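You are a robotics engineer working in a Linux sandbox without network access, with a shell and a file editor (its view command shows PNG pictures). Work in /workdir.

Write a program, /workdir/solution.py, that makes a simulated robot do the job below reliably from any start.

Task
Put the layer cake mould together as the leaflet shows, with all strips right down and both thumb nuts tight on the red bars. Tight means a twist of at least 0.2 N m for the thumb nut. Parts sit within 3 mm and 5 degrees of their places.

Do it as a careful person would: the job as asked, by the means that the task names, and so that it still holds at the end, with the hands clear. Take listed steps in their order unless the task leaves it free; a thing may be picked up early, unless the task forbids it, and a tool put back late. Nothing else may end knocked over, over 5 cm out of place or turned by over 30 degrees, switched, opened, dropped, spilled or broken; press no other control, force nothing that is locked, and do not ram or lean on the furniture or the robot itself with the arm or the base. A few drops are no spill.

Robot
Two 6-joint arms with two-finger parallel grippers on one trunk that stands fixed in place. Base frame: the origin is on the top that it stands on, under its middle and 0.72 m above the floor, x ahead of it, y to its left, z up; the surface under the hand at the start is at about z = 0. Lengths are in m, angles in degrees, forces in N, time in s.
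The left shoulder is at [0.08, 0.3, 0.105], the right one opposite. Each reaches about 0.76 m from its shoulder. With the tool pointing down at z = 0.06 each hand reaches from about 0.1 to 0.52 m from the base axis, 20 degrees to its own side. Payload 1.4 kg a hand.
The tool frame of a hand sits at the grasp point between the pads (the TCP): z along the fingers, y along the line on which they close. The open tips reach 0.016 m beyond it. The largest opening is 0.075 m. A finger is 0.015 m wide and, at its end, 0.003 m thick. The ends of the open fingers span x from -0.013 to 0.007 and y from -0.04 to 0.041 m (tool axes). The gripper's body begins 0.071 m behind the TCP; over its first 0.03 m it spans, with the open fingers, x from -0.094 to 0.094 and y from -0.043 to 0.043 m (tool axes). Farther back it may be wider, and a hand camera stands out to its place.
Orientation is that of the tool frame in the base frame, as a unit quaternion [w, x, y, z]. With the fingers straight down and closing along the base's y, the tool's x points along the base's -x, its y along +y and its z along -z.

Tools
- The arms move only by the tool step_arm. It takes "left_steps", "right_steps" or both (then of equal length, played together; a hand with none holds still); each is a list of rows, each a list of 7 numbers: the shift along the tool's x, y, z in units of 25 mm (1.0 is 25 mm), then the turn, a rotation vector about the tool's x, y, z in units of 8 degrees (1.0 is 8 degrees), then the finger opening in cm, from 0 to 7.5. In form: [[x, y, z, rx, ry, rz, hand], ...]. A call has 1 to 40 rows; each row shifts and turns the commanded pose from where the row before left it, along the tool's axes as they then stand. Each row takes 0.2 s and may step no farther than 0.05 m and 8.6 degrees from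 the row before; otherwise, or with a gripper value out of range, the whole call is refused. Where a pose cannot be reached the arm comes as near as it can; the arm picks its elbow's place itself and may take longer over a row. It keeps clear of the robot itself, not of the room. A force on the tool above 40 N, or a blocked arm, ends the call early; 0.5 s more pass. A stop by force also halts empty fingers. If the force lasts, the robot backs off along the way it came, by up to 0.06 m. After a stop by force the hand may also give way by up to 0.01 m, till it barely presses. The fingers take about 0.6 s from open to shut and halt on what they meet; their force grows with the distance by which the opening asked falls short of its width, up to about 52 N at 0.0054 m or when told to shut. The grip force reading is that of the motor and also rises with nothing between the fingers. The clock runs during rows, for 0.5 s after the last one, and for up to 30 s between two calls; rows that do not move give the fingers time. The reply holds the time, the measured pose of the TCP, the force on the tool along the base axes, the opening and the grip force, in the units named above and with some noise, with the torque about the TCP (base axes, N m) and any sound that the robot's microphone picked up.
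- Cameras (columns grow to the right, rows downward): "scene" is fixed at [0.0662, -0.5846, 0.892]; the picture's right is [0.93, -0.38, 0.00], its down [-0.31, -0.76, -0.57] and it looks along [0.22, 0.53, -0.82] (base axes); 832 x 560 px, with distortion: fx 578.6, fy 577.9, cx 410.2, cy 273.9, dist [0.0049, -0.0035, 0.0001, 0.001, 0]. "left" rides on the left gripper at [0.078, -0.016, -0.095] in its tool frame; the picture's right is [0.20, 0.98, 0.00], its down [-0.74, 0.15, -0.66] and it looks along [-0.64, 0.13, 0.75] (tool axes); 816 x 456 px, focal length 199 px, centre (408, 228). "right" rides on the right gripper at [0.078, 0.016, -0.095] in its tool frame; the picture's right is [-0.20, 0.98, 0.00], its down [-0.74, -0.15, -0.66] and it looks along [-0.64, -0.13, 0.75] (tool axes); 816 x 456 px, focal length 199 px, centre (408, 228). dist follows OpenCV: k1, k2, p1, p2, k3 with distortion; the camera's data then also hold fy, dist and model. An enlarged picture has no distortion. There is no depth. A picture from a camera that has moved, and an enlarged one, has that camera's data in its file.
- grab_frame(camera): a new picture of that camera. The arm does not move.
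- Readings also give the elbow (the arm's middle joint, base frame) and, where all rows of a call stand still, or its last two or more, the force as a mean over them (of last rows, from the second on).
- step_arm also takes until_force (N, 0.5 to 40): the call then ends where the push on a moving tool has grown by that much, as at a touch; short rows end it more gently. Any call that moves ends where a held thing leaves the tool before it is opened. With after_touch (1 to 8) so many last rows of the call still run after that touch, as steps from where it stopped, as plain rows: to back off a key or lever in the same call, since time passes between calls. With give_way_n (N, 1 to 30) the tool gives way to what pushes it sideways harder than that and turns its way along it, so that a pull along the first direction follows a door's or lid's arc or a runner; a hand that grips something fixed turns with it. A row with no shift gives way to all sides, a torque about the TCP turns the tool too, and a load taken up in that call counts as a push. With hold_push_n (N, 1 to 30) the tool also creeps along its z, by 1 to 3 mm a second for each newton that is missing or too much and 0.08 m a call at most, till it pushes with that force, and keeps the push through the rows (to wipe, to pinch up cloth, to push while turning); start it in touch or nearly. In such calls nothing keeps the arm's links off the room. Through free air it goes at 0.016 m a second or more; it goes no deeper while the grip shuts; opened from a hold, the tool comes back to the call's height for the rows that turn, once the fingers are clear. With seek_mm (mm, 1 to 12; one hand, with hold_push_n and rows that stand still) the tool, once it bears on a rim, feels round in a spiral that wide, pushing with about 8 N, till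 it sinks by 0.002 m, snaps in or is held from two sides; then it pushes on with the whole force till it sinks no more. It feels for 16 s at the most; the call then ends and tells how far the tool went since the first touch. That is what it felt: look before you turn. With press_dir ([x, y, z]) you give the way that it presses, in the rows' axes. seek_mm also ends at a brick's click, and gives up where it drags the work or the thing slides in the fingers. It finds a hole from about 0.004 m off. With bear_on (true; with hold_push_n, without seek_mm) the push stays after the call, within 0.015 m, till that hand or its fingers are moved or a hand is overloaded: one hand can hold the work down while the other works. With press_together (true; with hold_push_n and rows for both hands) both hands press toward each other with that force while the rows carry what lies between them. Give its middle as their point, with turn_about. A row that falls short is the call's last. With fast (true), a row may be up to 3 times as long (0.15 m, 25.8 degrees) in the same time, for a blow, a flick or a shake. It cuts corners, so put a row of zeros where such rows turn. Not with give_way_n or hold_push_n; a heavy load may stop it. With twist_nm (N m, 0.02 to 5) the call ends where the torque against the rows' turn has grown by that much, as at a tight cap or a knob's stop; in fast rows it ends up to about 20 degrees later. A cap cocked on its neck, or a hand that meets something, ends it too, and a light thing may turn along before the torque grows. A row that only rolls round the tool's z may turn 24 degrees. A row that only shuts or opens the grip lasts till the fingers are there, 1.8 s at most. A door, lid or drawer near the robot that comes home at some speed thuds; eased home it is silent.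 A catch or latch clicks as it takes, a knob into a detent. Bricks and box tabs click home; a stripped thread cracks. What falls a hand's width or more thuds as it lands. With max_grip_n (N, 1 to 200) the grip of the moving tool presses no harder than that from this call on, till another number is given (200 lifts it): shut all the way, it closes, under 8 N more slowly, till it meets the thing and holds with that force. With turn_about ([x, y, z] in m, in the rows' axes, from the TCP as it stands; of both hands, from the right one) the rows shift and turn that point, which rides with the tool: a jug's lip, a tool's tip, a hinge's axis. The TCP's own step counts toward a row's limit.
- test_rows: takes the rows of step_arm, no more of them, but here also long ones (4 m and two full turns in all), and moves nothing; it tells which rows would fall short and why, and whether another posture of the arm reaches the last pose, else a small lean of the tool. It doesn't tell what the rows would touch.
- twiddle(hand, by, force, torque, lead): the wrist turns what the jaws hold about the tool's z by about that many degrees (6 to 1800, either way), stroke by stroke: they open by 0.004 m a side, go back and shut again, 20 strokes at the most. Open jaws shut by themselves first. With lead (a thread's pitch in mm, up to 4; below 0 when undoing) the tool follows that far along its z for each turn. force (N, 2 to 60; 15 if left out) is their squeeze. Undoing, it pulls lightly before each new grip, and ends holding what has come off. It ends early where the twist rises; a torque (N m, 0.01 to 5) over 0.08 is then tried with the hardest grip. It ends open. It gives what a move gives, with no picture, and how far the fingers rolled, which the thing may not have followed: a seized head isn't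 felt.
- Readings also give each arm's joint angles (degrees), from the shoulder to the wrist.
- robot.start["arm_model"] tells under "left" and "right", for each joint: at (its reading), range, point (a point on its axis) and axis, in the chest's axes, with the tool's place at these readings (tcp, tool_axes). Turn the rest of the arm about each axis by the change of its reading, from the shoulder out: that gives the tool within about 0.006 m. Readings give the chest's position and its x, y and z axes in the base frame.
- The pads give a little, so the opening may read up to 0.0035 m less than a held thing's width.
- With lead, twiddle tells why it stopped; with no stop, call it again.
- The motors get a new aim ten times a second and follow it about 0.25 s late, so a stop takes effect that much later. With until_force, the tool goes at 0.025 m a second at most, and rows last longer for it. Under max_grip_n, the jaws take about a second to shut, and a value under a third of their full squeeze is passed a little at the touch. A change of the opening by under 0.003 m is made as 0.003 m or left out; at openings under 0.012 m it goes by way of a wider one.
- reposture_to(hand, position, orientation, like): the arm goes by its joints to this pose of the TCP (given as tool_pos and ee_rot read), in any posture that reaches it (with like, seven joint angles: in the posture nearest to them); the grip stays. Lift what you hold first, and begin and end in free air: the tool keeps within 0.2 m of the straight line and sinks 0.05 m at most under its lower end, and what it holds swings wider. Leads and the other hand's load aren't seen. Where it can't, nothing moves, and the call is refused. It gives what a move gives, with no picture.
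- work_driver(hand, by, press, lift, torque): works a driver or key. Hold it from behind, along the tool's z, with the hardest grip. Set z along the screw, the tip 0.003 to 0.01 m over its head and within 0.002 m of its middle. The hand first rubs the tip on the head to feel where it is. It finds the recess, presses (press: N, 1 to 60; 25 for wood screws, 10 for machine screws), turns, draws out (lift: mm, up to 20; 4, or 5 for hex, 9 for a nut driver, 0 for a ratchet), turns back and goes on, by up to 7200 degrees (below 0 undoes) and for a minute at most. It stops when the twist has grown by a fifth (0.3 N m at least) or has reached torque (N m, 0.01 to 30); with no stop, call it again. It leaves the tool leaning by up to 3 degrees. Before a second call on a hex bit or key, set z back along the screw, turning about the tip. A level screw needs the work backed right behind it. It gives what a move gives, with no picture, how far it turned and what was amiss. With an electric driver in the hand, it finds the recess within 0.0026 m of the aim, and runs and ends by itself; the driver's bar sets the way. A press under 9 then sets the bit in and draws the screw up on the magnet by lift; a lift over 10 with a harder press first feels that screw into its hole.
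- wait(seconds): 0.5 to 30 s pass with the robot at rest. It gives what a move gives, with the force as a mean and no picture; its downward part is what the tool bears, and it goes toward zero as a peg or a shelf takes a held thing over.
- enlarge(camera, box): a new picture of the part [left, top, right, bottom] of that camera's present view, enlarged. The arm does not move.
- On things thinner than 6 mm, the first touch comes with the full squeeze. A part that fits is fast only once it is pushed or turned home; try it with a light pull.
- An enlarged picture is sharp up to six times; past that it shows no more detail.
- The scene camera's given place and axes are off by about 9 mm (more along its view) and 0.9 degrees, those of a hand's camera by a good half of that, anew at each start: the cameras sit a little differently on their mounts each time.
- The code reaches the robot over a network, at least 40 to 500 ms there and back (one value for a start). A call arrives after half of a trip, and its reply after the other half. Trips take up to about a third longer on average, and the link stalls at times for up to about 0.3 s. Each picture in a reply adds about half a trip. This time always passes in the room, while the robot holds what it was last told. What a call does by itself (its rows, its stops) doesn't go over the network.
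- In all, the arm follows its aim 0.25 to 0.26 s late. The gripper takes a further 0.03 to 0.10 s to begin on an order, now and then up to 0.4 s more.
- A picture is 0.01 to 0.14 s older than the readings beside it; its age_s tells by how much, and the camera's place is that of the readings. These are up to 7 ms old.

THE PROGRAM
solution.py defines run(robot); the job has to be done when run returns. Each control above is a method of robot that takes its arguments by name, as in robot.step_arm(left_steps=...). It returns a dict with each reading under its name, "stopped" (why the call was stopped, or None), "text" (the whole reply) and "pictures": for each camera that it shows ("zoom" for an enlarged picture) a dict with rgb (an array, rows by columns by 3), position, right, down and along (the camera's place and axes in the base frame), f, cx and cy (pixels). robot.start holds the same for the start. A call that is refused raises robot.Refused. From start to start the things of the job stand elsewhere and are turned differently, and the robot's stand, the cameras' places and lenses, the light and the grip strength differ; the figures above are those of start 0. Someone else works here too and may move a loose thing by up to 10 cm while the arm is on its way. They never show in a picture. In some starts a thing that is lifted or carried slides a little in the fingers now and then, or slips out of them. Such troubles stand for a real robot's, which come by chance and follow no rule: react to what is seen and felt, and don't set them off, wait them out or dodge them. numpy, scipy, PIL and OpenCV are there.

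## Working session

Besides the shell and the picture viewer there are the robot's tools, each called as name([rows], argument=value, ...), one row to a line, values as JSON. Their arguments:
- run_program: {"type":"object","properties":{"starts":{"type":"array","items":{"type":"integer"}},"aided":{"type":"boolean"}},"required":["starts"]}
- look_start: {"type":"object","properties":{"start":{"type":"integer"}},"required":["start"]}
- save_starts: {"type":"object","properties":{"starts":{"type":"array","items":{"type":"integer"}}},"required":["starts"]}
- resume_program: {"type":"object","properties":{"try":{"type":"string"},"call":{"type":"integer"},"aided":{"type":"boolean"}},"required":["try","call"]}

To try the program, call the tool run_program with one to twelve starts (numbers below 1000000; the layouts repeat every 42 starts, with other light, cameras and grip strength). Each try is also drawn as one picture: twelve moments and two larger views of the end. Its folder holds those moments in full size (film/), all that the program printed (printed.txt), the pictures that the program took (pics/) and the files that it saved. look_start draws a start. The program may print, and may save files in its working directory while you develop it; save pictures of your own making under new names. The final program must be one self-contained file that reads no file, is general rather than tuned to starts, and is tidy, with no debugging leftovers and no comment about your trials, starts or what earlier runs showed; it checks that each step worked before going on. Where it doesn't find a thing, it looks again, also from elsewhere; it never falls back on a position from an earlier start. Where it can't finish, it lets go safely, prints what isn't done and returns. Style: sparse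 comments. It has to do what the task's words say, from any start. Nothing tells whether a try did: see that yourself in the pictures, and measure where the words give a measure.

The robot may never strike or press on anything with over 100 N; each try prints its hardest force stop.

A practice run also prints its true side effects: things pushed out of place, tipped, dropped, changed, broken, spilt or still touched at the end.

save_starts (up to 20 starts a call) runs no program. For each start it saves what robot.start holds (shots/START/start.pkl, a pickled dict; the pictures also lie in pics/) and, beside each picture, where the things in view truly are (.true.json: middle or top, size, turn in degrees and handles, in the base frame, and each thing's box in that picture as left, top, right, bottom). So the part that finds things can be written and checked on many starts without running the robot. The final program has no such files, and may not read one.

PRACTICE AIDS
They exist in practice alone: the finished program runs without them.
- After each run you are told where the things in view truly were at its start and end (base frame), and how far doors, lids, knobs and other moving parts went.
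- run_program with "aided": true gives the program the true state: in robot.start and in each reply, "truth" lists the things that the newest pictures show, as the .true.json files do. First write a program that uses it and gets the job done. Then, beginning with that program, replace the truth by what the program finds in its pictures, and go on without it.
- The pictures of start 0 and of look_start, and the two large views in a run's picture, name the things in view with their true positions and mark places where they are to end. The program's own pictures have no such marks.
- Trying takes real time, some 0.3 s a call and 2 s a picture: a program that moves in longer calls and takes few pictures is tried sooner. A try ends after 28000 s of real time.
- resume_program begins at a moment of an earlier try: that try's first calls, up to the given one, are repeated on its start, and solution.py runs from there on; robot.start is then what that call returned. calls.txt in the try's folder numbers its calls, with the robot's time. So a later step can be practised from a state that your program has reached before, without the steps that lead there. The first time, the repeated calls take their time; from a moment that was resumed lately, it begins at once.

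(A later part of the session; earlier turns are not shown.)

```bash
cd /workdir/dev; ls -la . parts; wc -l parts/*.py; cat build.sh; cat ../solution.py; cat parts/a_geometry.py parts/b_shapes.py parts/c_belief.py
```

```text
.:
total 132
drwxr-xr-x 5 agent agent  4096 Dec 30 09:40 .
drwxr-xr-x 8 agent agent  4096 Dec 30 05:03 ..
drwxr-xr-x 2 agent agent  4096 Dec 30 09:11 __pycache__
-rw-r--r-- 1 agent agent  4926 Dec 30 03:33 base.py
-rwxr-xr-x 1 agent agent    52 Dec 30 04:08 build.sh
-rw-r--r-- 1 agent agent 72573 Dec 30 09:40 core.py
-rw-r--r-- 1 agent agent   402 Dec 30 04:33 ed.py
-rw-r--r-- 1 agent agent  7820 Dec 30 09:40 harness.py
drwxr-xr-x 2 agent agent  4096 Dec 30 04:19 parts
drwxr-xr-x 2 agent agent  4096 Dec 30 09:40 parts_v1
-rwxr-xr-x 1 agent agent   295 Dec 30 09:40 sum.sh
-rw-r--r-- 1 agent agent 10225 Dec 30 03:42 vis.py

parts:
total 96
drwxr-xr-x 2 agent agent  4096 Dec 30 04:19 .
drwxr-xr-x 5 agent agent  4096 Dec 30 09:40 ..
-rw-r--r-- 1 agent agent  2272 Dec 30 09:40 a_geometry.py
-rw-r--r-- 1 agent agent  7024 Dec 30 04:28 b_shapes.py
-rw-r--r-- 1 agent agent  3263 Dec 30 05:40 c_belief.py
-rw-r--r-- 1 agent agent 12304 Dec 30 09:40 d_vision.py
-rw-r--r-- 1 agent agent 12416 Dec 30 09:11 e_arm.py
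-rw-r--r-- 1 agent agent  8172 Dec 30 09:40 f_bench.py
-rw-r--r-- 1 agent agent 12515 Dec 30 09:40 g_plan.py
-rw-r--r-- 1 agent agent 14607 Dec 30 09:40 h_job.py
   82 parts/a_geometry.py
  167 parts/b_shapes.py
   95 parts/c_belief.py
  231 parts/d_vision.py
  248 parts/e_arm.py
  159 parts/f_bench.py
  234 parts/g_plan.py
  316 parts/h_job.py
 1532 total
#!/bin/sh
cd /workdir/dev; cat parts/*.py > core.py
import sys; sys.path.insert(0,'/workdir/dev')
import harness as H
from core import *
def body(robot):
    Job(robot).assemble()
def run(robot): H.start(robot,body)
"""Puts the layer cake mould together: long strips, cross strips, clamp bars, thumb nuts.

One Kalman filter holds the errors of the arms, the cameras and the things. Each picture
updates it by fitting the edges of the things' shapes. Lengths are in mm and angles in
radians, except in calls to the robot.
"""
from contextlib import suppress
from typing import NamedTuple

import cv2
import numpy as np
from numpy.linalg import inv, norm, solve
from scipy.optimize import linear_sum_assignment
from scipy.spatial.transform import Rotation

DEG = np.pi / 180
TABLE, PALE, WOOD, BRASS, GREEN, RED, DARK, OTHER = range(8)


class Trouble(Exception):
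    """A step did not work."""


# Geometry

def rotation(vector):
    vector = np.array(vector, float)
    matrices = Rotation.from_rotvec(vector.reshape(-1, 3)).as_matrix()
    return matrices.reshape(vector.shape + (3,))


def rotvec(matrix):
    vectors = Rotation.from_matrix(matrix.reshape(-1, 3, 3)).as_rotvec()
    return vectors.reshape(matrix.shape[:-1])


def pose(place=(0, 0, 0), axes=np.eye(3)):
    T = np.zeros(np.broadcast_shapes(np.shape(place)[:-1], axes.shape[:-2]) + (4, 4))
    T[..., :3, :3], T[..., :3, 3], T[..., 3, 3] = axes, place, 1
    return T


def upright(x=0, y=0, z=0, yaw=0):
    x, y, z, yaw = np.broadcast_arrays(x, y, z, yaw)
    return pose(np.stack([x, y, z], -1), rotation(yaw[..., None] * (0, 0, 1)))


def twist(x):
    return pose(x[..., :3], rotation(x[..., 3:]))


def untwist(T):
    return np.concatenate([T[..., :3, 3], rotvec(T[..., :3, :3])], -1)


def mapped(T, points):
    return points @ T[..., :3, :3].swapaxes(-1, -2) + T[..., None, :3, 3]


def adjoint(T):
    R = T[:3, :3]
    return np.block([[R, np.cross(T[:3, 3], R.T).T], [0 * R, R]])


def spread(*mm_and_degrees):
    return np.array(mm_and_degrees) * np.repeat([1, DEG], 3)


def grid(*axes):
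    return np.stack(np.meshgrid(*axes, indexing="ij"), -1).reshape(-1, len(axes)).astype(float)


def circle(radius, z, count):
    angle = np.arange(count) * 2 * np.pi / count
    return np.c_[radius * np.cos(angle), radius * np.sin(angle), np.full(count, z)]


def border(x, y, z, count=12):
    along = np.linspace(-1, 1, count)
    return np.vstack([grid(x * along, (-y, y), z), grid((-x, x), y * along, z)])


# Shapes

class Shape:
    """Edges to fit, boxes that hide and block, and patches whose colours tell the thing."""

    def __init__(self, name, height, *colours):
        self.name, self.height, self.colours = name, height, colours
        self.points, self.tangents = np.zeros((2, 0, 3))
        self.boxes = np.zeros((0, 2, 3))
        self.rods, self.patches = [], []

    def edge(self, a, b, step=3.0):
        a, run = np.array(a, float), np.subtract(b, a)
        count = max(1, round(norm(run) / step))
        shares = np.arange(1, count + 1)[:, None] / (count + 1)
        self.points = np.vstack([self.points, a + shares * run])
        self.tangents = np.vstack([self.tangents, np.tile(run / norm(run), (count, 1))])

    def rim(self, x0, x1, y0, y1, z, end_step=3.0):
        for x, y in ((x0, y0), (x1, y1)):
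            self.edge((x0, y, z), (x1, y, z))
            self.edge((x, y0, z), (x, y1, z), end_step)

    def ring(self, radius, z, count):
        self.points = np.vstack([self.points, circle(radius, z, count)])
        self.tangents = np.vstack([self.tangents, np.cross((0, 0, 1), circle(1, 0, count))])

    def box(self, x0, x1, y0, y1, z0, z1):
        self.boxes = np.concatenate([self.boxes, [[(x0, y0, z0), (x1, y1, z1)]]])

    def patch(self, points, worth):
        self.patches.append((points, np.array([worth.get(c, 0.0) for c in range(OTHER + 1)])))

    def on_table(self, inside, around, others=None):
        self.patch(inside, {TABLE: -2, **dict.fromkeys(self.colours, 1), **(others or {})})
        self.patch(around, {TABLE: 1, **dict.fromkeys(self.colours, -2)})

    def edges_from(self, eye):
        """All edge points and tangents, with the outlines of the rods as seen from eye."""
        points, tangents = [self.points], [self.tangents]
        for x, radius, z0, z1 in self.rods:
            dx, dy = eye[0] - x, eye[1]
            if np.hypot(dx, dy) > 2 * radius:
                opening = np.arccos(radius / np.hypot(dx, dy))
                for angle in np.arctan2(dy, dx) + np.array([opening, -opening]):
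                    points.append(grid(x + radius * np.cos(angle), radius * np.sin(angle),
                                       np.arange(z0, z1, 2)))
                    tangents.append(0 * points[-1] + (0, 0, 1))
        return np.vstack(points), np.vstack(tangents)


GROOVES, NOTCHES, STUDS = (-67.5, -22.5, 22.5, 67.5), (-56, 0, 56), (-88, 88)
LONG_SLOTS, CROSS_SLOTS = (-60, -20, 20, 60), (-40, 0, 40)
SLOT_FLOOR, RACK_TOP, GROOVE_FLOOR, DECK, STUD_TOP = 9, 21, 9, 13, 77


def plate_shape():
    shape = Shape("base plate", DECK, PALE)
    shape.rim(-115, 115, -90, 90, DECK)
    shape.box(-115, 115, -90, 90, 3, DECK)
    for y in GROOVES:
        shape.rim(-104.5, 104.5, y - 4.3, y + 4.3, DECK, 1.5)
    for x in STUDS:
        shape.rods.append((x, 4, DECK + 3, STUD_TOP - 3))
        shape.box(x - 2.7, x + 2.7, -2.7, 2.7, DECK, STUD_TOP)
    shape.on_table(np.vstack([border(110, 85, DECK), border(60, 45, DECK, 6)]),
                   border(123, 98, 7, 16), {WOOD: -2})
    return shape


def rack_shape(name, x, y, strips, strangers):
    shape = Shape(name, RACK_TOP, WOOD, BRASS)
    shape.rim(-x, x, -y, y, RACK_TOP)
    shape.box(-x, x, -y, y, 0, RACK_TOP)
    for corner in grid((-x, x), (-y, y)):
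        shape.edge((*corner, 2), (*corner, RACK_TOP))
    shape.on_table(np.vstack([border(x - 5, y - 5, RACK_TOP), border(x / 2, y / 2, RACK_TOP, 6)]),
                   border(x + 10, y + 10, 10, 16), {strips: 0.7, strangers: -2})
    return shape


def long_strip_shape():
    shape = Shape("long strip", 44, PALE)
    shape.box(-102, 102, -2.5, 2.5, 0, 24)
    for a, b in np.reshape([-102, *np.add.outer(NOTCHES, (-3, 3)).flat, 102], (-1, 2)):
        shape.box(a, b, -2.5, 2.5, 24, 42)
        shape.box(a + 2, b - 2, -2.5, 2.5, 42, 44)
        for x, y in ((a, -2.5), (b, 2.5)):
            shape.edge((a + 2, y, 44), (b - 2, y, 44))
            shape.edge((x, -2.5, 42), (x, 2.5, 42), 1.5)
        for x, y in grid((a, b), (-2.5, 2.5)):
            shape.edge((x, y, 0 if abs(x) == 102 else 24), (x, y, 42), 2)
    for y in (-2.5, 2.5):
        shape.edge((-102, y, 0), (102, y, 0))
    return shape


def cross_strip_shape():
    shape = Shape("cross strip", 40, GREEN)
    shape.box(-83, 83, -2.5, 2.5, 20, 40)
    shape.rim(-83, 83, -2.5, 2.5, 40, 1)
    for a, b in np.reshape([-83, *np.add.outer(GROOVES, (-3, 3)).flat, 83], (-1, 2)):
        shape.box(a, b, -2.5, 2.5, 0, 20)
        for y in (-2.5, 2.5):
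            shape.edge((a + 2, y, 0), (b - 2, y, 0))
        for x, y in grid((a, b), (-2.5, 2.5)):
            shape.edge((x, y, 2), (x, y, 40 if abs(x) == 83 else 20), 2)
    return shape


def bar_shape():
    shape = Shape("clamp bar", 16, RED)
    shape.rim(-80, 80, -11, 11, 16, 1.5)
    shape.ring(4.6, 16, 20)
    shape.box(-80, 80, -11, 11, 6, 16)
    for side in (-1, 1):
        shape.box(*sorted((side * 70.5, side * 80)), -11, 11, 0, 6)
        shape.edge((-70, side * 11, 6), (70, side * 11, 6))
        shape.edge((side * 80, -11, 0), (side * 80, 11, 0), 2)
    for corner in grid((-80, 80), (-11, 11)):
        shape.edge((*corner, 0), (*corner, 16), 2)
    shape.on_table(border(77, 8, 13), border(88, 19, 10))
    return shape


def nut_shape():
    shape = Shape("thumb nut", 16, BRASS, WOOD)
    shape.ring(14.5, 15.5, 48)
    shape.ring(4.1, 16, 24)
    shape.ring(14.5, 5, 48)
    shape.rods.append((0, 14.7, 6, 15))
    for x, y in ((10, 10), (13.4, 5), (5, 13.4)):
        shape.box(-x, x, -y, y, 5, 15.4)
    shape.on_table(np.vstack([circle(12, 13, 16), circle(12, 8, 8)]), circle(24, 10, 24))
    return shape


def leaflet_shape():
    """Its origin is the middle of its front foot, and it leans back along x."""
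    shape = Shape("leaflet", 0, PALE)
    for z in range(0, 265, 53):
        shape.box(z / 2, 193, -210, 210, z, z + 53)
    sheet = grid(0, np.linspace(-200, 200, 16), (8, 40, 120, 250))
    sheet[:, 0] = sheet[:, 2] / 2
    shape.on_table(sheet, np.vstack([grid((-10, -25), np.linspace(-200, 200, 16), 0),
                                     grid((10, 40, 70), (-260, -230, 230, 260), 0)]))
    return shape


def finger_shape(side):
    shape = Shape("finger", 0, DARK)
    corners = FINGER * (1, side, 1)
    for a, b, step in ((0, 1, 4), (1, 2, 3), (3, 4, 1), (4, 5, 3), (5, 6, 3)):
        shape.edge(corners[a], corners[b], step)
    return shape


# A finger's corners in the tool frame, with y counted outward from its pad.
FINGER = np.array([(-51.5, 2.2, -36.8), (-6.9, -0.4, 13), (4, 0.2, 15.5), (6, -0.2, 13.6),
                   (6, 2.5, 14.5), (5.9, 7.4, -12.6), (5.9, 18.5, -39), (4.7, 24.7, -60),
                   (6.3, 2.9, -53.5), (2, 26, -67), (-55, 3, -60), (-50, 22, -60)])
PLATE, BAR, NUT, LEAFLET = plate_shape(), bar_shape(), nut_shape(), leaflet_shape()
LONG, CROSS = long_strip_shape(), cross_strip_shape()
LONG_RACK = rack_shape("long strip holder", 113, 77, PALE, GREEN)
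CROSS_RACK = rack_shape("cross strip holder", 94, 57, GREEN, PALE)


# Belief

class Belief:
    """The joint covariance of the errors of all frames."""

    def __init__(self):
        self.frames, self.cov = [], np.zeros((0, 0))

    def save(self):
        return self.cov.copy(), [frame.value for frame in self.frames]

    def restore(self, saved):
        self.cov = saved[0].copy()
        for frame, value in zip(self.frames, saved[1]):
            frame.value = value

    def shift(self, errors):
        for frame in self.frames:
            frame.nudge(errors[frame.span])

    def measure(self, H, errors, sigmas):
        """Takes in that H times the state's error was found to be errors."""
        gain = solve(H @ self.cov @ H.T + np.diag(np.square(sigmas)), H @ self.cov).T
        self.shift(gain @ errors)
        self.cov = self.cov - gain @ H @ self.cov
        self.cov = (self.cov + self.cov.T) / 2


class Frame:
    """An uncertain pose within a parent frame, or within the world."""

    def __init__(self, belief, value, sigmas, parent=None):
        self.belief, self.value, self.parent = belief, value, parent
        self.span = slice(len(belief.cov), len(belief.cov) + len(sigmas))
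        belief.frames.append(self)
        belief.cov = np.pad(belief.cov, (0, len(sigmas)))
        self.loosen(sigmas)

    def world(self):
        return self.parent.world() @ self.value if self.parent else self.value

    def seen_from(self, other):
        return inv(other.world()) @ self.world()

    def freedoms(self):
        return adjoint(self.world())

    def jacobian(self):
        J = self.parent.jacobian() if self.parent else np.zeros((6, len(self.belief.cov)))
        J[:, self.span] = self.freedoms()
        return J

    def jacobian_from(self, other):
        """How the state's errors move this frame against the other, in this frame's axes."""
        return adjoint(inv(self.world())) @ (self.jacobian() - (other.jacobian() if other else 0))

    def doubt_from(self, other):
        H = self.jacobian_from(other)
        return H @ self.belief.cov @ H.T

    def nudge(self, errors):
        if errors.any():
            self.value = self.value @ twist(errors)

    def loosen(self, sigmas):
        self.belief.cov[self.span, self.span] += np.diag(np.square(sigmas))

    def reset(self, value, sigmas, keep=0.0):
        self.value = value
        self.belief.cov[self.span] *= keep
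        self.belief.cov[:, self.span] *= keep
        self.loosen(sigmas * np.sqrt(1 - keep ** 2))

    def attach(self, parent):
        change = np.eye(len(self.belief.cov))
        change[self.span] = self.jacobian_from(parent)
        self.belief.cov = change @ self.belief.cov @ change.T
        self.value, self.parent = self.seen_from(parent) if parent else self.world(), parent


class Body(Frame):
    """A thing; its value is None while its place is unknown."""

    def __init__(self, belief, shape, value=None, sigmas=np.zeros(6), parent=None):
        super().__init__(belief, value, sigmas, parent)
        self.shape, self.last = shape, upright(300)

    def forget(self):
        self.last, self.parent = self.world(), None
        self.reset(None, np.zeros(6))

    def known(self):
        return self.value is not None and (not isinstance(self.parent, Body) or self.parent.known())
```

```bash
cd /workdir/dev; cat parts/d_vision.py parts/e_arm.py
```

```text
# Vision

def camera_pose(picture):
    axes = np.array([picture["right"], picture["down"], picture["along"]]).T
    return pose(1000 * np.array(picture["position"]), rotation(rotvec(axes)))


def log_colours(rgb):
    logs = np.log(cv2.GaussianBlur(rgb.astype(np.float32), (0, 0), 0.7) + 6)
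    return logs[..., 0] - logs[..., 1], logs[..., 2] - logs[..., 1], logs.mean(2)


def table_tone(rgb):
    """The colour of the blue table top, by which a camera's cast is taken out."""
    red, blue, light = log_colours(rgb)
    tone, least = np.array([-0.25, 0.13, np.log(110)]), 0.1
    for _ in range(3):
        table = (blue - red > least) & (blue > -0.05) & (light > np.log(45))
        if table.mean() > 0.02:
            tone = np.array([np.median(channel[table]) for channel in (red, blue, light)])
            least = tone[1] - tone[0] - 0.1
    return tone


class Camera(Frame):
    def __init__(self, belief, name, picture, value, sigmas, parent=None):
        super().__init__(belief, value, sigmas, parent)
        self.name, self.nominal, self.tone = name, value, table_tone(picture["rgb"])
        self.f, self.size = picture["f"], np.array(picture["rgb"].shape[1::-1])

    def box_around(self, points):
        """The part of the picture to enlarge so that it shows these points of the world."""
        local = mapped(inv(self.world()), points)
        pixels = np.clip(local[:, :2] / np.maximum(local[:, 2:], 1) * self.f + self.size / 2, 0, self.size)
        half = np.clip(0.55 * (np.ptp(pixels, axis=0) / self.size).max(), 1 / 8, 1 / 2.5) * self.size
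        middle = np.clip((pixels.min(0) + pixels.max(0)) / 2, half, self.size - half)
        return np.rint([*(middle - half), *(middle + half)]).astype(int).tolist()


class View:
    """A picture without distortion, with a colour label for each pixel."""

    def __init__(self, camera, picture):
        self.camera, self.f = camera, float(picture["f"])
        self.centre = np.array([picture["cx"], picture["cy"]]) - 0.5
        rgb = np.ascontiguousarray(picture["rgb"])
        if "dist" in picture:
            lens, ideal = (np.c_[np.diag([self.f, fy, 0])[:, :2], [*self.centre, 1]]
                           for fy in (picture["fy"], self.f))
            rgb = cv2.undistort(rgb, lens, np.array(picture["dist"], float), None, ideal)
        self.image = rgb.astype(np.float32)
        self.size = np.array(rgb.shape[1::-1])
        self.hidden = np.zeros(rgb.shape[:2], np.uint8)
        red, blue, light = (channel - tone for channel, tone in zip(log_colours(rgb), camera.tone))
        red, blue = red - 0.27, blue + 0.14
        rules = {RED: (red > 0.55) & (blue > -1.2 * red),
                 GREEN: (red < -0.22) & (blue < -0.25),
                 BRASS: (red > 0) & (blue < -1.3),
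                 WOOD: (red > 0.05) & (blue < -0.4),
                 DARK: (light < -1.5) | ((light < -0.62) & (blue - red < 0.2)
                                         & (abs(red) < 0.25) & (blue > -0.4)),
                 TABLE: (blue - red > 0.17) & (blue > -0.08),
                 PALE: (abs(red) < 0.2) & (blue > -0.35) & (blue < 0.15)}
        self.label = np.select(list(rules.values()), list(rules), OTHER).astype(np.uint8)

    def pixels(self, points):
        return points[..., :2] / np.maximum(points[..., 2:], 1e-3) * self.f + self.centre

    def lookup(self, layer, pixels, outside):
        index = np.rint(np.clip(pixels, -1, self.size)).astype(int) + 1
        return np.pad(layer, 1, constant_values=outside)[index[..., 1], index[..., 0]]

    def hide(self, points):
        """Masks the convex hull of these points of the world."""
        local = mapped(inv(self.camera.world()), points)
        if local[:, 2].min() > 5:
            hull = cv2.convexHull(np.rint(self.pixels(local)).astype(np.int32))
            for layer, mark in ((self.hidden, 1), (self.label, OTHER)):
                cv2.fillConvexPoly(layer, hull, mark)
                cv2.polylines(layer, [hull], True, mark, 1 + round(self.f / 70))

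    def likeness(self, shape, poses):
        """How well the colours fit the shape at each of these poses; 2 is perfect."""
        local = inv(self.camera.world()) @ poses
        return sum(worth[self.lookup(self.label, self.pixels(mapped(local, points)), OTHER)].mean(-1)
                   for points, worth in shape.patches)

    def best_match(self, shape, start, cov, rng):
        """The likeliest twist of the pose start within cov, by the cross-entropy method."""
        mean, least, prior = np.zeros(6), 0.002 * cov, inv(cov + 1e-12 * np.eye(6))
        for _ in range(9):
            trials = rng.multivariate_normal(mean, cov, 500, method="eigh")
            scores = self.likeness(shape, start @ twist(trials))
            scores -= 0.004 * (trials @ prior * trials).sum(1)
            best = trials[np.argsort(-scores)[:40]]
            cov = (best - mean).T @ (best - mean) / len(best) + least
            mean = best.mean(0)
        return mean

    def candidates(self, shape, rng):
        """The best poses for a shape anywhere on the table, with their likeness."""
        rows, columns = np.nonzero(np.isin(self.label, shape.colours))
        eye = self.camera.world()
        rays = np.c_[(np.c_[columns, rows] - self.centre) / self.f, 1 + 0 * rows] @ eye[:3, :3].T
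        x, y, _ = (eye[:3, 3] + rays * (shape.height - eye[2, 3]) / np.minimum(rays[:, 2:], -1e-6)).T
        near = (x > 50) & (x < 750) & (abs(y) < 650)
        cells = np.unique(np.rint(np.c_[x, y][near] / 5), axis=0) * 5
        if not len(cells):
            return []
        x, y = cells[rng.integers(len(cells), size=min(6000, 30 * len(cells)))].T
        poses = upright(x, y, 0, rng.uniform(-np.pi, np.pi, len(x)))
        scores, found = self.likeness(shape, poses), []
        while len(found) < 5 and scores.max() > 0.3:
            start = poses[scores.argmax()]
            scores[norm(poses[:, :3, 3] - start[:3, 3], axis=1) < 30] = 0
            cov = np.diag(spread(15, 15, 0, 0, 0, 15) ** 2)
            best = start @ twist(self.best_match(shape, start, cov, rng))
            found.append((self.likeness(shape, best), best))
        return sorted(found, key=lambda pair: -pair[0])


def occluded(eye, points, solids):
    hidden = np.zeros(len(points), bool)
    for shape, place in solids:
        local = mapped(inv(place), np.vstack([eye, points]))
        rays = (local[1:] - local[0])[:, None] + 1e-9
        faces = (shape.boxes + [[0.05], [-0.05]] - local[0]).swapaxes(0, 1)[:, None] / rays
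        enter, leave = faces.min(0).max(2), faces.max(0).min(2)
        hidden |= ((enter < leave) & (enter < 1) & (leave > 0)).any(1)
    return hidden


class Outline:
    """The edge points of a body that a view should show, and the edges found near them."""

    def __init__(self, view, body, solids):
        self.view, self.body = view, body
        T = body.seen_from(view.camera)
        points, tangents = body.shape.edges_from(inv(T)[:3, 3])
        local = mapped(T, points)
        pixels = view.pixels(local)
        shown = (view.lookup(view.hidden, pixels, 1) == 0) & (local[:, 2] > 20)
        shown &= ((pixels > 3) & (pixels < view.size - 4)).all(1)
        shown &= norm(np.cross(local, tangents @ T[:3, :3].T), axis=1) > 0.12 * norm(local, axis=1)
        shown[shown] = ~occluded(view.camera.world()[:3, 3], mapped(body.world(), points[shown]), solids)
        self.points, self.tangents = points[shown], tangents[shown]
        self.jacobian = body.jacobian_from(view.camera)

    def search(self, reach):
        view, T = self.view, self.body.seen_from(self.view.camera)
        self.pixels = view.pixels(mapped(T, self.points))
        along = view.pixels(mapped(T, self.points + 0.1 * self.tangents)) - self.pixels
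        along = (along / norm(along, axis=1, keepdims=True))[:, None]
        self.normals = along[..., ::-1] * (-1, 1)
        steps = np.arange(-np.ceil(reach) - 2, np.ceil(reach) + 2.1, 0.5)
        line = self.pixels[:, None] + steps[:, None] * self.normals
        profile = sum(cv2.remap(view.image, (line + side * along).astype(np.float32), None,
                                cv2.INTER_LINEAR, borderMode=cv2.BORDER_REPLICATE)
                      for side in (-1.2, 0, 1.2)) / 3
        slope = norm(profile[:, 3:] - profile[:, :-3], axis=2)
        light = norm(profile[:, 4:-1] + profile[:, 1:-4], axis=2) / 2
        before, peak, after = slope[:, :-2], slope[:, 1:-1], slope[:, 2:]
        bend = np.minimum(before - 2 * peak + after, -1e-6)
        self.offsets = steps[2:-3] + 0.25 + 0.25 * np.clip((before - after) / bend, -1, 1)
        self.strength = (peak > before) * (peak >= after) * np.clip((peak - 5) / (0.3 * light + 15), 0, 1)
        spots = self.pixels[:, None] + self.offsets[..., None] * self.normals
        sides = view.lookup(view.label, np.array([spots - 2 * self.normals, spots + 2 * self.normals]), OTHER)
        self.strength *= np.where(np.isin(sides, self.body.shape.colours).any(0), 1, 0.15)
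        self.strength *= view.lookup(view.hidden, spots, 1) == 0

    def pull(self, sigma):
        """Information matrix and gradient for the body's pose; also weighs each point."""
        T = self.body.seen_from(self.view.camera)
        local, normals = mapped(T, self.points), self.normals[:, 0]
        gaps = self.offsets - ((self.view.pixels(local) - self.pixels) * normals).sum(1)[:, None]
        shares = self.strength * np.exp(-0.5 * (gaps / sigma) ** 2)
        total = shares.sum(1) + 1e-9
        self.weights = total / (total + 0.12)
        slopes = np.c_[normals, -(normals * local[:, :2]).sum(1) / local[:, 2]]
        slopes = slopes * self.view.f / local[:, 2:] @ T[:3, :3]
        J = np.c_[slopes, np.cross(self.points, slopes)]
        weighted = J.T * self.weights / (3 * sigma ** 2)
        information, gradient = weighted @ J, weighted @ ((shares * gaps).sum(1) / total)
        damping = np.eye(6) + information * spread(0.12, 0.12, 0.12, 0.05, 0.05, 0.03) ** 2
        return solve(damping, information), solve(damping, gradient)


class Fit:
    """How well edges were met, and how unlikely the change was that it took (chi squared)."""

    def __init__(self, outlines, surprise):
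        self.outlines, self.surprise = outlines, surprise

    def support(self, body, parts=()):
        """The share of the edges that were met, lengthwise or crosswise, whichever is less."""
        views = {}
        for outline in self.outlines:
            if outline.body in (body, *parts):
                runs = outline.tangents @ outline.body.seen_from(body)[:3, :3].T
                views.setdefault(outline.view, []).append(np.c_[outline.weights, abs(runs[:, :2]) < 0.8])
        shares = [min(rows[across > 0, 0].mean() for across in rows.T[1:] if across.sum() >= 7)
                  for rows in map(np.vstack, views.values())]
        return np.mean(shares or 0.0)


def fit_edges(views, bodies, solids, blur):
    """Updates the belief so that the bodies' edges meet the views'; blur is the doubt in pixels."""
    belief, finest = bodies[0].belief, 0.7
    prior, errors = belief.save(), np.zeros(len(belief.cov))
    sigmas = np.geomspace(blur, finest, max(2, int(np.log(blur / finest) / 0.4) + 2))
    for level, sigma in enumerate(sigmas):
        if level in (0, len(sigmas) - 2):
            places = [(body.shape, body.world()) for body in solids]
            outlines = [Outline(view, body, places) for view in views for body in bodies]
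            outlines = [outline for outline in outlines if len(outline.points) >= 15]
        for outline in outlines:
            outline.search(2.5 * sigma)
        for _ in range(4):
            information, gradient = np.zeros_like(belief.cov), np.zeros_like(errors)
            for outline in outlines:
                own_information, own_gradient = outline.pull(sigma)
                information += outline.jacobian.T @ own_information @ outline.jacobian
                gradient += outline.jacobian.T @ own_gradient
            cov = solve(np.eye(len(errors)) + prior[0] @ information, prior[0])
            errors += 1.3 * (cov @ (gradient + information @ errors) - errors)
            belief.restore(prior)
            belief.shift(errors)
    belief.cov = (cov + cov.T) / 2
    return Fit(outlines, errors @ gradient)


# Arms

JOINTS = [0, 1, 3, 4, 5, 6]
FRICTION = np.array([0.25, 0.65, 0.6, 0.35, 0.4, 0.33]) * DEG   # lag at which a joint moves
PLAY = spread(0.4, 0.4, 0.25, 0.06, 0.06, 0.08)                 # what the arm's model leaves over
PARKED = np.array([-30, -25, 113, 75, 90, 0]) * DEG
ROW = np.array([25, 25, 25, 8 * DEG, 8 * DEG, 8 * DEG])
# Spheres (x, y, z, radius) that fill the gripper's body and camera, in the tool frame.
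GRIPPER = np.array([(-44, 0, -120, 48), (-70, 22, -95, 24), (-70, -22, -95, 24), (-20, 28, -93, 24),
                    (-20, -28, -93, 24), (30, 0, -125, 25), (72, 0, -110, 30)], float)


class Linkage(Frame):
    """An arm's joints; its value holds their offsets and their droop under gravity."""

    def __init__(self, belief, start, side):
        model = start["arm_model"][side]
        points = 1000 * np.array(model["point"])[JOINTS]
        self.stand = pose(1000 * np.array(start["chest position"]) + points[0])
        sigmas = np.array([3, 2, 2, 3, 1.5, 3.5, 0, 0.5, 0.6, 1.5, 0.5, 0]) * DEG
        super().__init__(belief, np.zeros(12), sigmas, Frame(belief, self.stand, spread(4, 4, 3, 0.9, 0.9, 0)))
        self.points, self.axes = points - points[0], np.array(model["axis"])[JOINTS]
        self.axes /= norm(self.axes, axis=1, keepdims=True)
        self.screws = np.zeros((6, 4, 4))
        self.screws[:, :3, :3] = np.cross(np.eye(3), self.axes[:, None])
        self.screws[:, :3, 3] = np.cross(self.points, self.axes)
        self.zero = np.array(model["at"])[JOINTS] * DEG
        self.q = self.zero.copy()
        self.tip = pose(1000 * np.array(model["tcp"]) - points[0],
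                        rotation(rotvec(np.array(model["tool_axes"]).T)))
        self.low, self.high = (np.array(model["range"])[JOINTS] + (5, -5)).T * DEG
        self.low[2] = 38 * DEG   # near a straight elbow the readings mislead

    def chain(self, q, base):
        """The tool's pose, the joints' axes and the joints' points."""
        angles = (q - self.zero)[..., None, None]
        links = np.eye(4) + np.sin(angles) * self.screws + (1 - np.cos(angles)) * (self.screws @ self.screws)
        for i in range(6):
            base = links[..., i, :, :] = base @ links[..., i, :, :]
        axes = (links[..., :3, :3] @ self.axes[..., None])[..., 0]
        return base @ self.tip, axes, mapped(links, self.points[:, None])[..., 0, :]

    def as_read(self, q):
        return self.chain(q, self.stand)

    def levers(self, q):
        tool, axes, points = self.as_read(q)
        return np.cross(axes, points - mapped(tool, GRIPPER[:1, :3]))[..., 2] / 250

    def as_built(self, q):
        return self.chain(q + self.value[:6] + self.value[6:] * self.levers(q), self.parent.world())

    def world(self):
        key = (self.q.tobytes(), self.value.tobytes(), self.parent.value.tobytes())
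        if getattr(self, "memo", [None])[0] != key:
            self.memo = key, self.as_built(self.q)[0]
        return self.memo[1]

    def freedoms(self):
        _, axes, points = self.as_built(self.q)
        J = np.c_[np.cross(points, axes), axes].T
        return np.c_[J, J * self.levers(self.q)]

    def nudge(self, errors):
        self.value = self.value + errors

    def inverse(self, goals, q, chain, lever=150.0, slack=0.0):
        """Joint angles nearest to the goals, and the miss; lever weighs turns against shifts."""
        q = np.array(np.broadcast_to(q, goals.shape[:-2] + (6,)))
        low, high = self.low - slack, self.high + slack
        for _ in range(25):
            tool, axes, points = chain(q)
            miss = np.concatenate([goals[..., :3, 3] - tool[..., :3, 3],
                                   lever * rotvec(goals[..., :3, :3] @ inv(tool[..., :3, :3]))], -1)
            J = np.concatenate([np.cross(axes, tool[..., None, :3, 3] - points), lever * axes], -1)
            for _ in range(2):
                step = solve(J @ J.swapaxes(-1, -2) + 4 * np.eye(6), J @ miss[..., None])[..., 0]
                J = J * ~((q <= low) & (step < 0) | (q >= high) & (step > 0))[..., None]
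            if abs(step).max() < 1e-5:
                break
            q = np.clip(q + step / np.maximum(1, abs(step).max(-1, keepdims=True) / 0.4), low, high)
        return q, norm(miss, axis=-1)

    def guess(self, goals):
        """A posture from which the inverse finds the goals with the elbow up."""
        reach = goals[..., :3, 3] - self.stand[:3, 3]
        q = np.zeros(goals.shape[:-2] + (6,)) + np.array([0, 25, 75, 75, 90, 0]) * DEG
        q[..., 0] = np.arctan2(reach[..., 1], reach[..., 0]) * np.sign(self.axes[0, 2])
        tool, axes, _ = self.as_read(q)
        now, then = tool[..., :3, 1], goals[..., :3, 1]
        q[..., 5] = np.arctan2((np.cross(now, then) * axes[..., 5, :]).sum(-1), (now * then).sum(-1))
        return np.clip(q, self.low, self.high)


class Hand:
    """Moves one arm. The command runs ahead of the joints by their sag and their friction."""

    def __init__(self, robot, belief, side):
        self.robot, self.side = robot, side
        self.arm = Linkage(belief, robot.start, side)
        self.tool = Frame(belief, np.eye(4), PLAY, self.arm)
        picture = robot.start["pictures"][side]
        mount = inv(self.arm.stand @ self.arm.tip) @ camera_pose(picture)
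        self.camera = Camera(belief, side, picture, mount, spread(4, 3.5, 5, 0.3, 0.3, 0.3), self.tool)
        self.fingers = [Body(belief, finger_shape(sign), pose((0, 37.5 * sign, 0)), parent=self.tool)
                        for sign in (-1, 1)]
        self.held, self.opening, self.calibrated = None, 75.0, False
        self.command, self.sag = self.arm.q.copy(), np.zeros(6)
        self.read(robot.start)

    def read(self, reply):
        self.gap = 1000 * reply[self.side + "_finger_gap"]
        self.force = np.array(reply[self.side + "_ft_force"])
        # The tool's place is read more finely than the angles.
        q = np.array(reply[self.side + "_joint angles"])[JOINTS] * DEG
        tool, axes, points = self.arm.as_read(q)
        J = np.cross(axes, tool[:3, 3] - points)
        miss = 1000 * np.array(reply[self.side + "_tool_pos"]) - tool[:3, 3]
        self.arrive(q + J @ solve(J.T @ J + 2e4 * np.eye(3), miss))

    def arrive(self, q):
        way = abs(q - self.arm.q).max()
        keep = np.exp(-np.sqrt(way / (5 * DEG)))
        self.tool.reset(twist(keep * untwist(self.tool.value)), PLAY, keep)
        self.arm.loosen(np.repeat([0.02 * DEG * np.sqrt(way), 0], 6))
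        self.arm.q = q

    def poses(self, q):
        return self.arm.as_built(q)[0] @ self.tool.value

    def angles(self, goals, q=None, **options):
        q = self.arm.guess(goals) if q is None else q
        return self.arm.inverse(goals @ inv(self.tool.value), q, self.arm.as_built, **options)

    def finger_points(self, opening):
        return [(FINGER + (0, opening / 2, 0)) * (1, side, 1) for side in (-1, 1)]

    def spheres(self, q):
        """Centres and radii of spheres that fill the arm and the gripper's body."""
        tool, _, points = self.arm.as_built(q)
        shares = np.linspace(0, 1, 6)[:, None]
        links = [points[..., [i], :] * (1 - shares) + points[..., [i + 1], :] * shares for i in (1, 2)]
        links += [points[..., 4:, :], mapped(tool, GRIPPER[:, :3])]
        return np.concatenate(links, -2), np.r_[np.full(14, 42), GRIPPER[:, 3]]

    def call(self, control, **arguments):
        reply = getattr(self.robot, control)(**arguments)
        self.read(reply)
        if reply["stopped"]:
            self.command = self.arm.q + self.sag
        return reply["stopped"]

    def send(self, commands, opening=None, **options):
        """Plays commanded joint angles, one to a row; returns why it stopped, if it did."""
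        self.opening = self.opening if opening is None else opening
        for first in range(0, len(commands), 40):
            batch = np.array([self.command, *commands[first:first + 40]])
            poses = self.arm.as_read(batch)[0]
            rows = np.insert(untwist(inv(poses[:-1]) @ poses[1:]) / ROW, 6, self.opening / 10, axis=1)
            self.command = batch[-1]
            stopped = self.call("step_arm", **{self.side + "_steps": rows.tolist()}, **options)
            if stopped:
                return stopped
        return None

    def paced(self, commands, pace, turn=7.5):
        """The way through these commands, cut into rows of at most pace mm and turn degrees."""
        way = np.array([self.command, *commands])
        way = np.concatenate([np.linspace(a, b, 8) for a, b in zip(way, way[1:])])
        poses = self.arm.as_read(way)[0]
        steps = untwist(inv(poses[:-1]) @ poses[1:])
        rows = np.maximum(norm(steps[:, :3], axis=1) / pace, norm(steps[:, 3:], axis=1) / (turn * DEG))
        rows = np.r_[0, np.cumsum(rows + 1e-9)]
        marks = np.linspace(0, rows[-1], int(rows[-1]) + 2)[1:]
        return np.array([np.interp(marks, rows, joint) for joint in way.T]).T

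    def leading(self, path):
        """The commands under which the joints keep to the path despite their friction."""
        q, lead, commands = self.arm.q, self.command - self.sag - self.arm.q, []
        lead = np.clip(lead, -FRICTION, FRICTION)
        for target in path:
            lead = np.clip(lead + FRICTION * (target - q) / (0.1 * DEG), -FRICTION, FRICTION)
            commands.append(target + self.sag + lead)
            q = target
        return commands

    def follow(self, path, pace=25.0, turn=7.5, free=True, **options):
        """Moves along joint angles; unless free, the hand may meet something on the way."""
        commands = self.paced(self.leading(path), pace, turn)
        stopped = self.send([*commands, commands[-1]], fast=turn > 8, **options)
        if free and (stopped or abs(path[-1] - self.arm.q).max() > 2.5 * DEG):
            raise Trouble(f"the {self.side} arm was held up")
        if free:
            self.sag += 0.3 * np.clip(path[-1] - self.arm.q, -0.6 * DEG, 0.6 * DEG)
        return stopped

    def miss(self, q):
        """How the tool, or what it holds, lies off where these joint angles would put it."""
        point = self.held.value if self.held else np.eye(4)
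        return untwist(inv(self.poses(q) @ point) @ self.tool.world() @ point)

    def straight(self, goal):
        """Joint angles along a straight line from here to the goal."""
        here = self.tool.world()
        way = untwist(inv(here) @ goal)
        shares = np.linspace(0, 1, 2 + int(norm(way[:3]) / 8 + norm(way[3:]) / (5 * DEG)))[1:, None]
        path, miss = self.angles(here @ twist(shares * way), self.arm.q, slack=2 * DEG)
        if miss.max() > 2:
            raise Trouble(f"the {self.side} arm can't reach")
        return path

    def swing(self, q):
        """Goes through free air by the joints. This also tells the robot's own command anew."""
        command = self.leading([q])[0] - self.sag
        goal = self.arm.as_read(command)[0]
        try:
            stopped = self.call("reposture_to", hand=self.side, position=(goal[:3, 3] / 1000).tolist(),
                                orientation=Rotation.from_matrix(goal[:3, :3]).as_quat(scalar_first=True).tolist(),
                                like=np.insert(command / DEG, 2, 0).tolist())
        except self.robot.Refused:
            self.follow([q])
            return
        if stopped:
            raise Trouble(f"the {self.side} arm was stopped: {stopped}")
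        self.command, self.sag = command, np.zeros(6)

    def settle(self, goal, tolerance):
        """Centres the tool on the goal by fading shakes that free the joints of their friction."""
        q = self.straight(goal)[-1]
        shakes = np.outer(np.arange(7, -1, -1) / 4 * (-1) ** np.arange(8), FRICTION * (1, 1, -1, 1, 1, 1))
        for _ in range(2):
            miss = self.miss(q)
            if norm(miss[:2]) + 60 * abs(miss[5]) < tolerance:
                break
            if self.send([*self.paced([q + self.sag], 10), *(q + self.sag + shakes)]):
                raise Trouble(f"the {self.side} arm was held up")
            self.sag += 0.5 * np.clip(q - self.arm.q, -0.6 * DEG, 0.6 * DEG)

    def holds(self, width):
        return abs(self.gap - width + 1.5) < 2.6

    def relax(self):
        self.send([*self.paced([self.arm.q + self.sag], 25), self.arm.q + self.sag])

    def grip(self, opening):
        self.send([self.command] * 2, opening)
```

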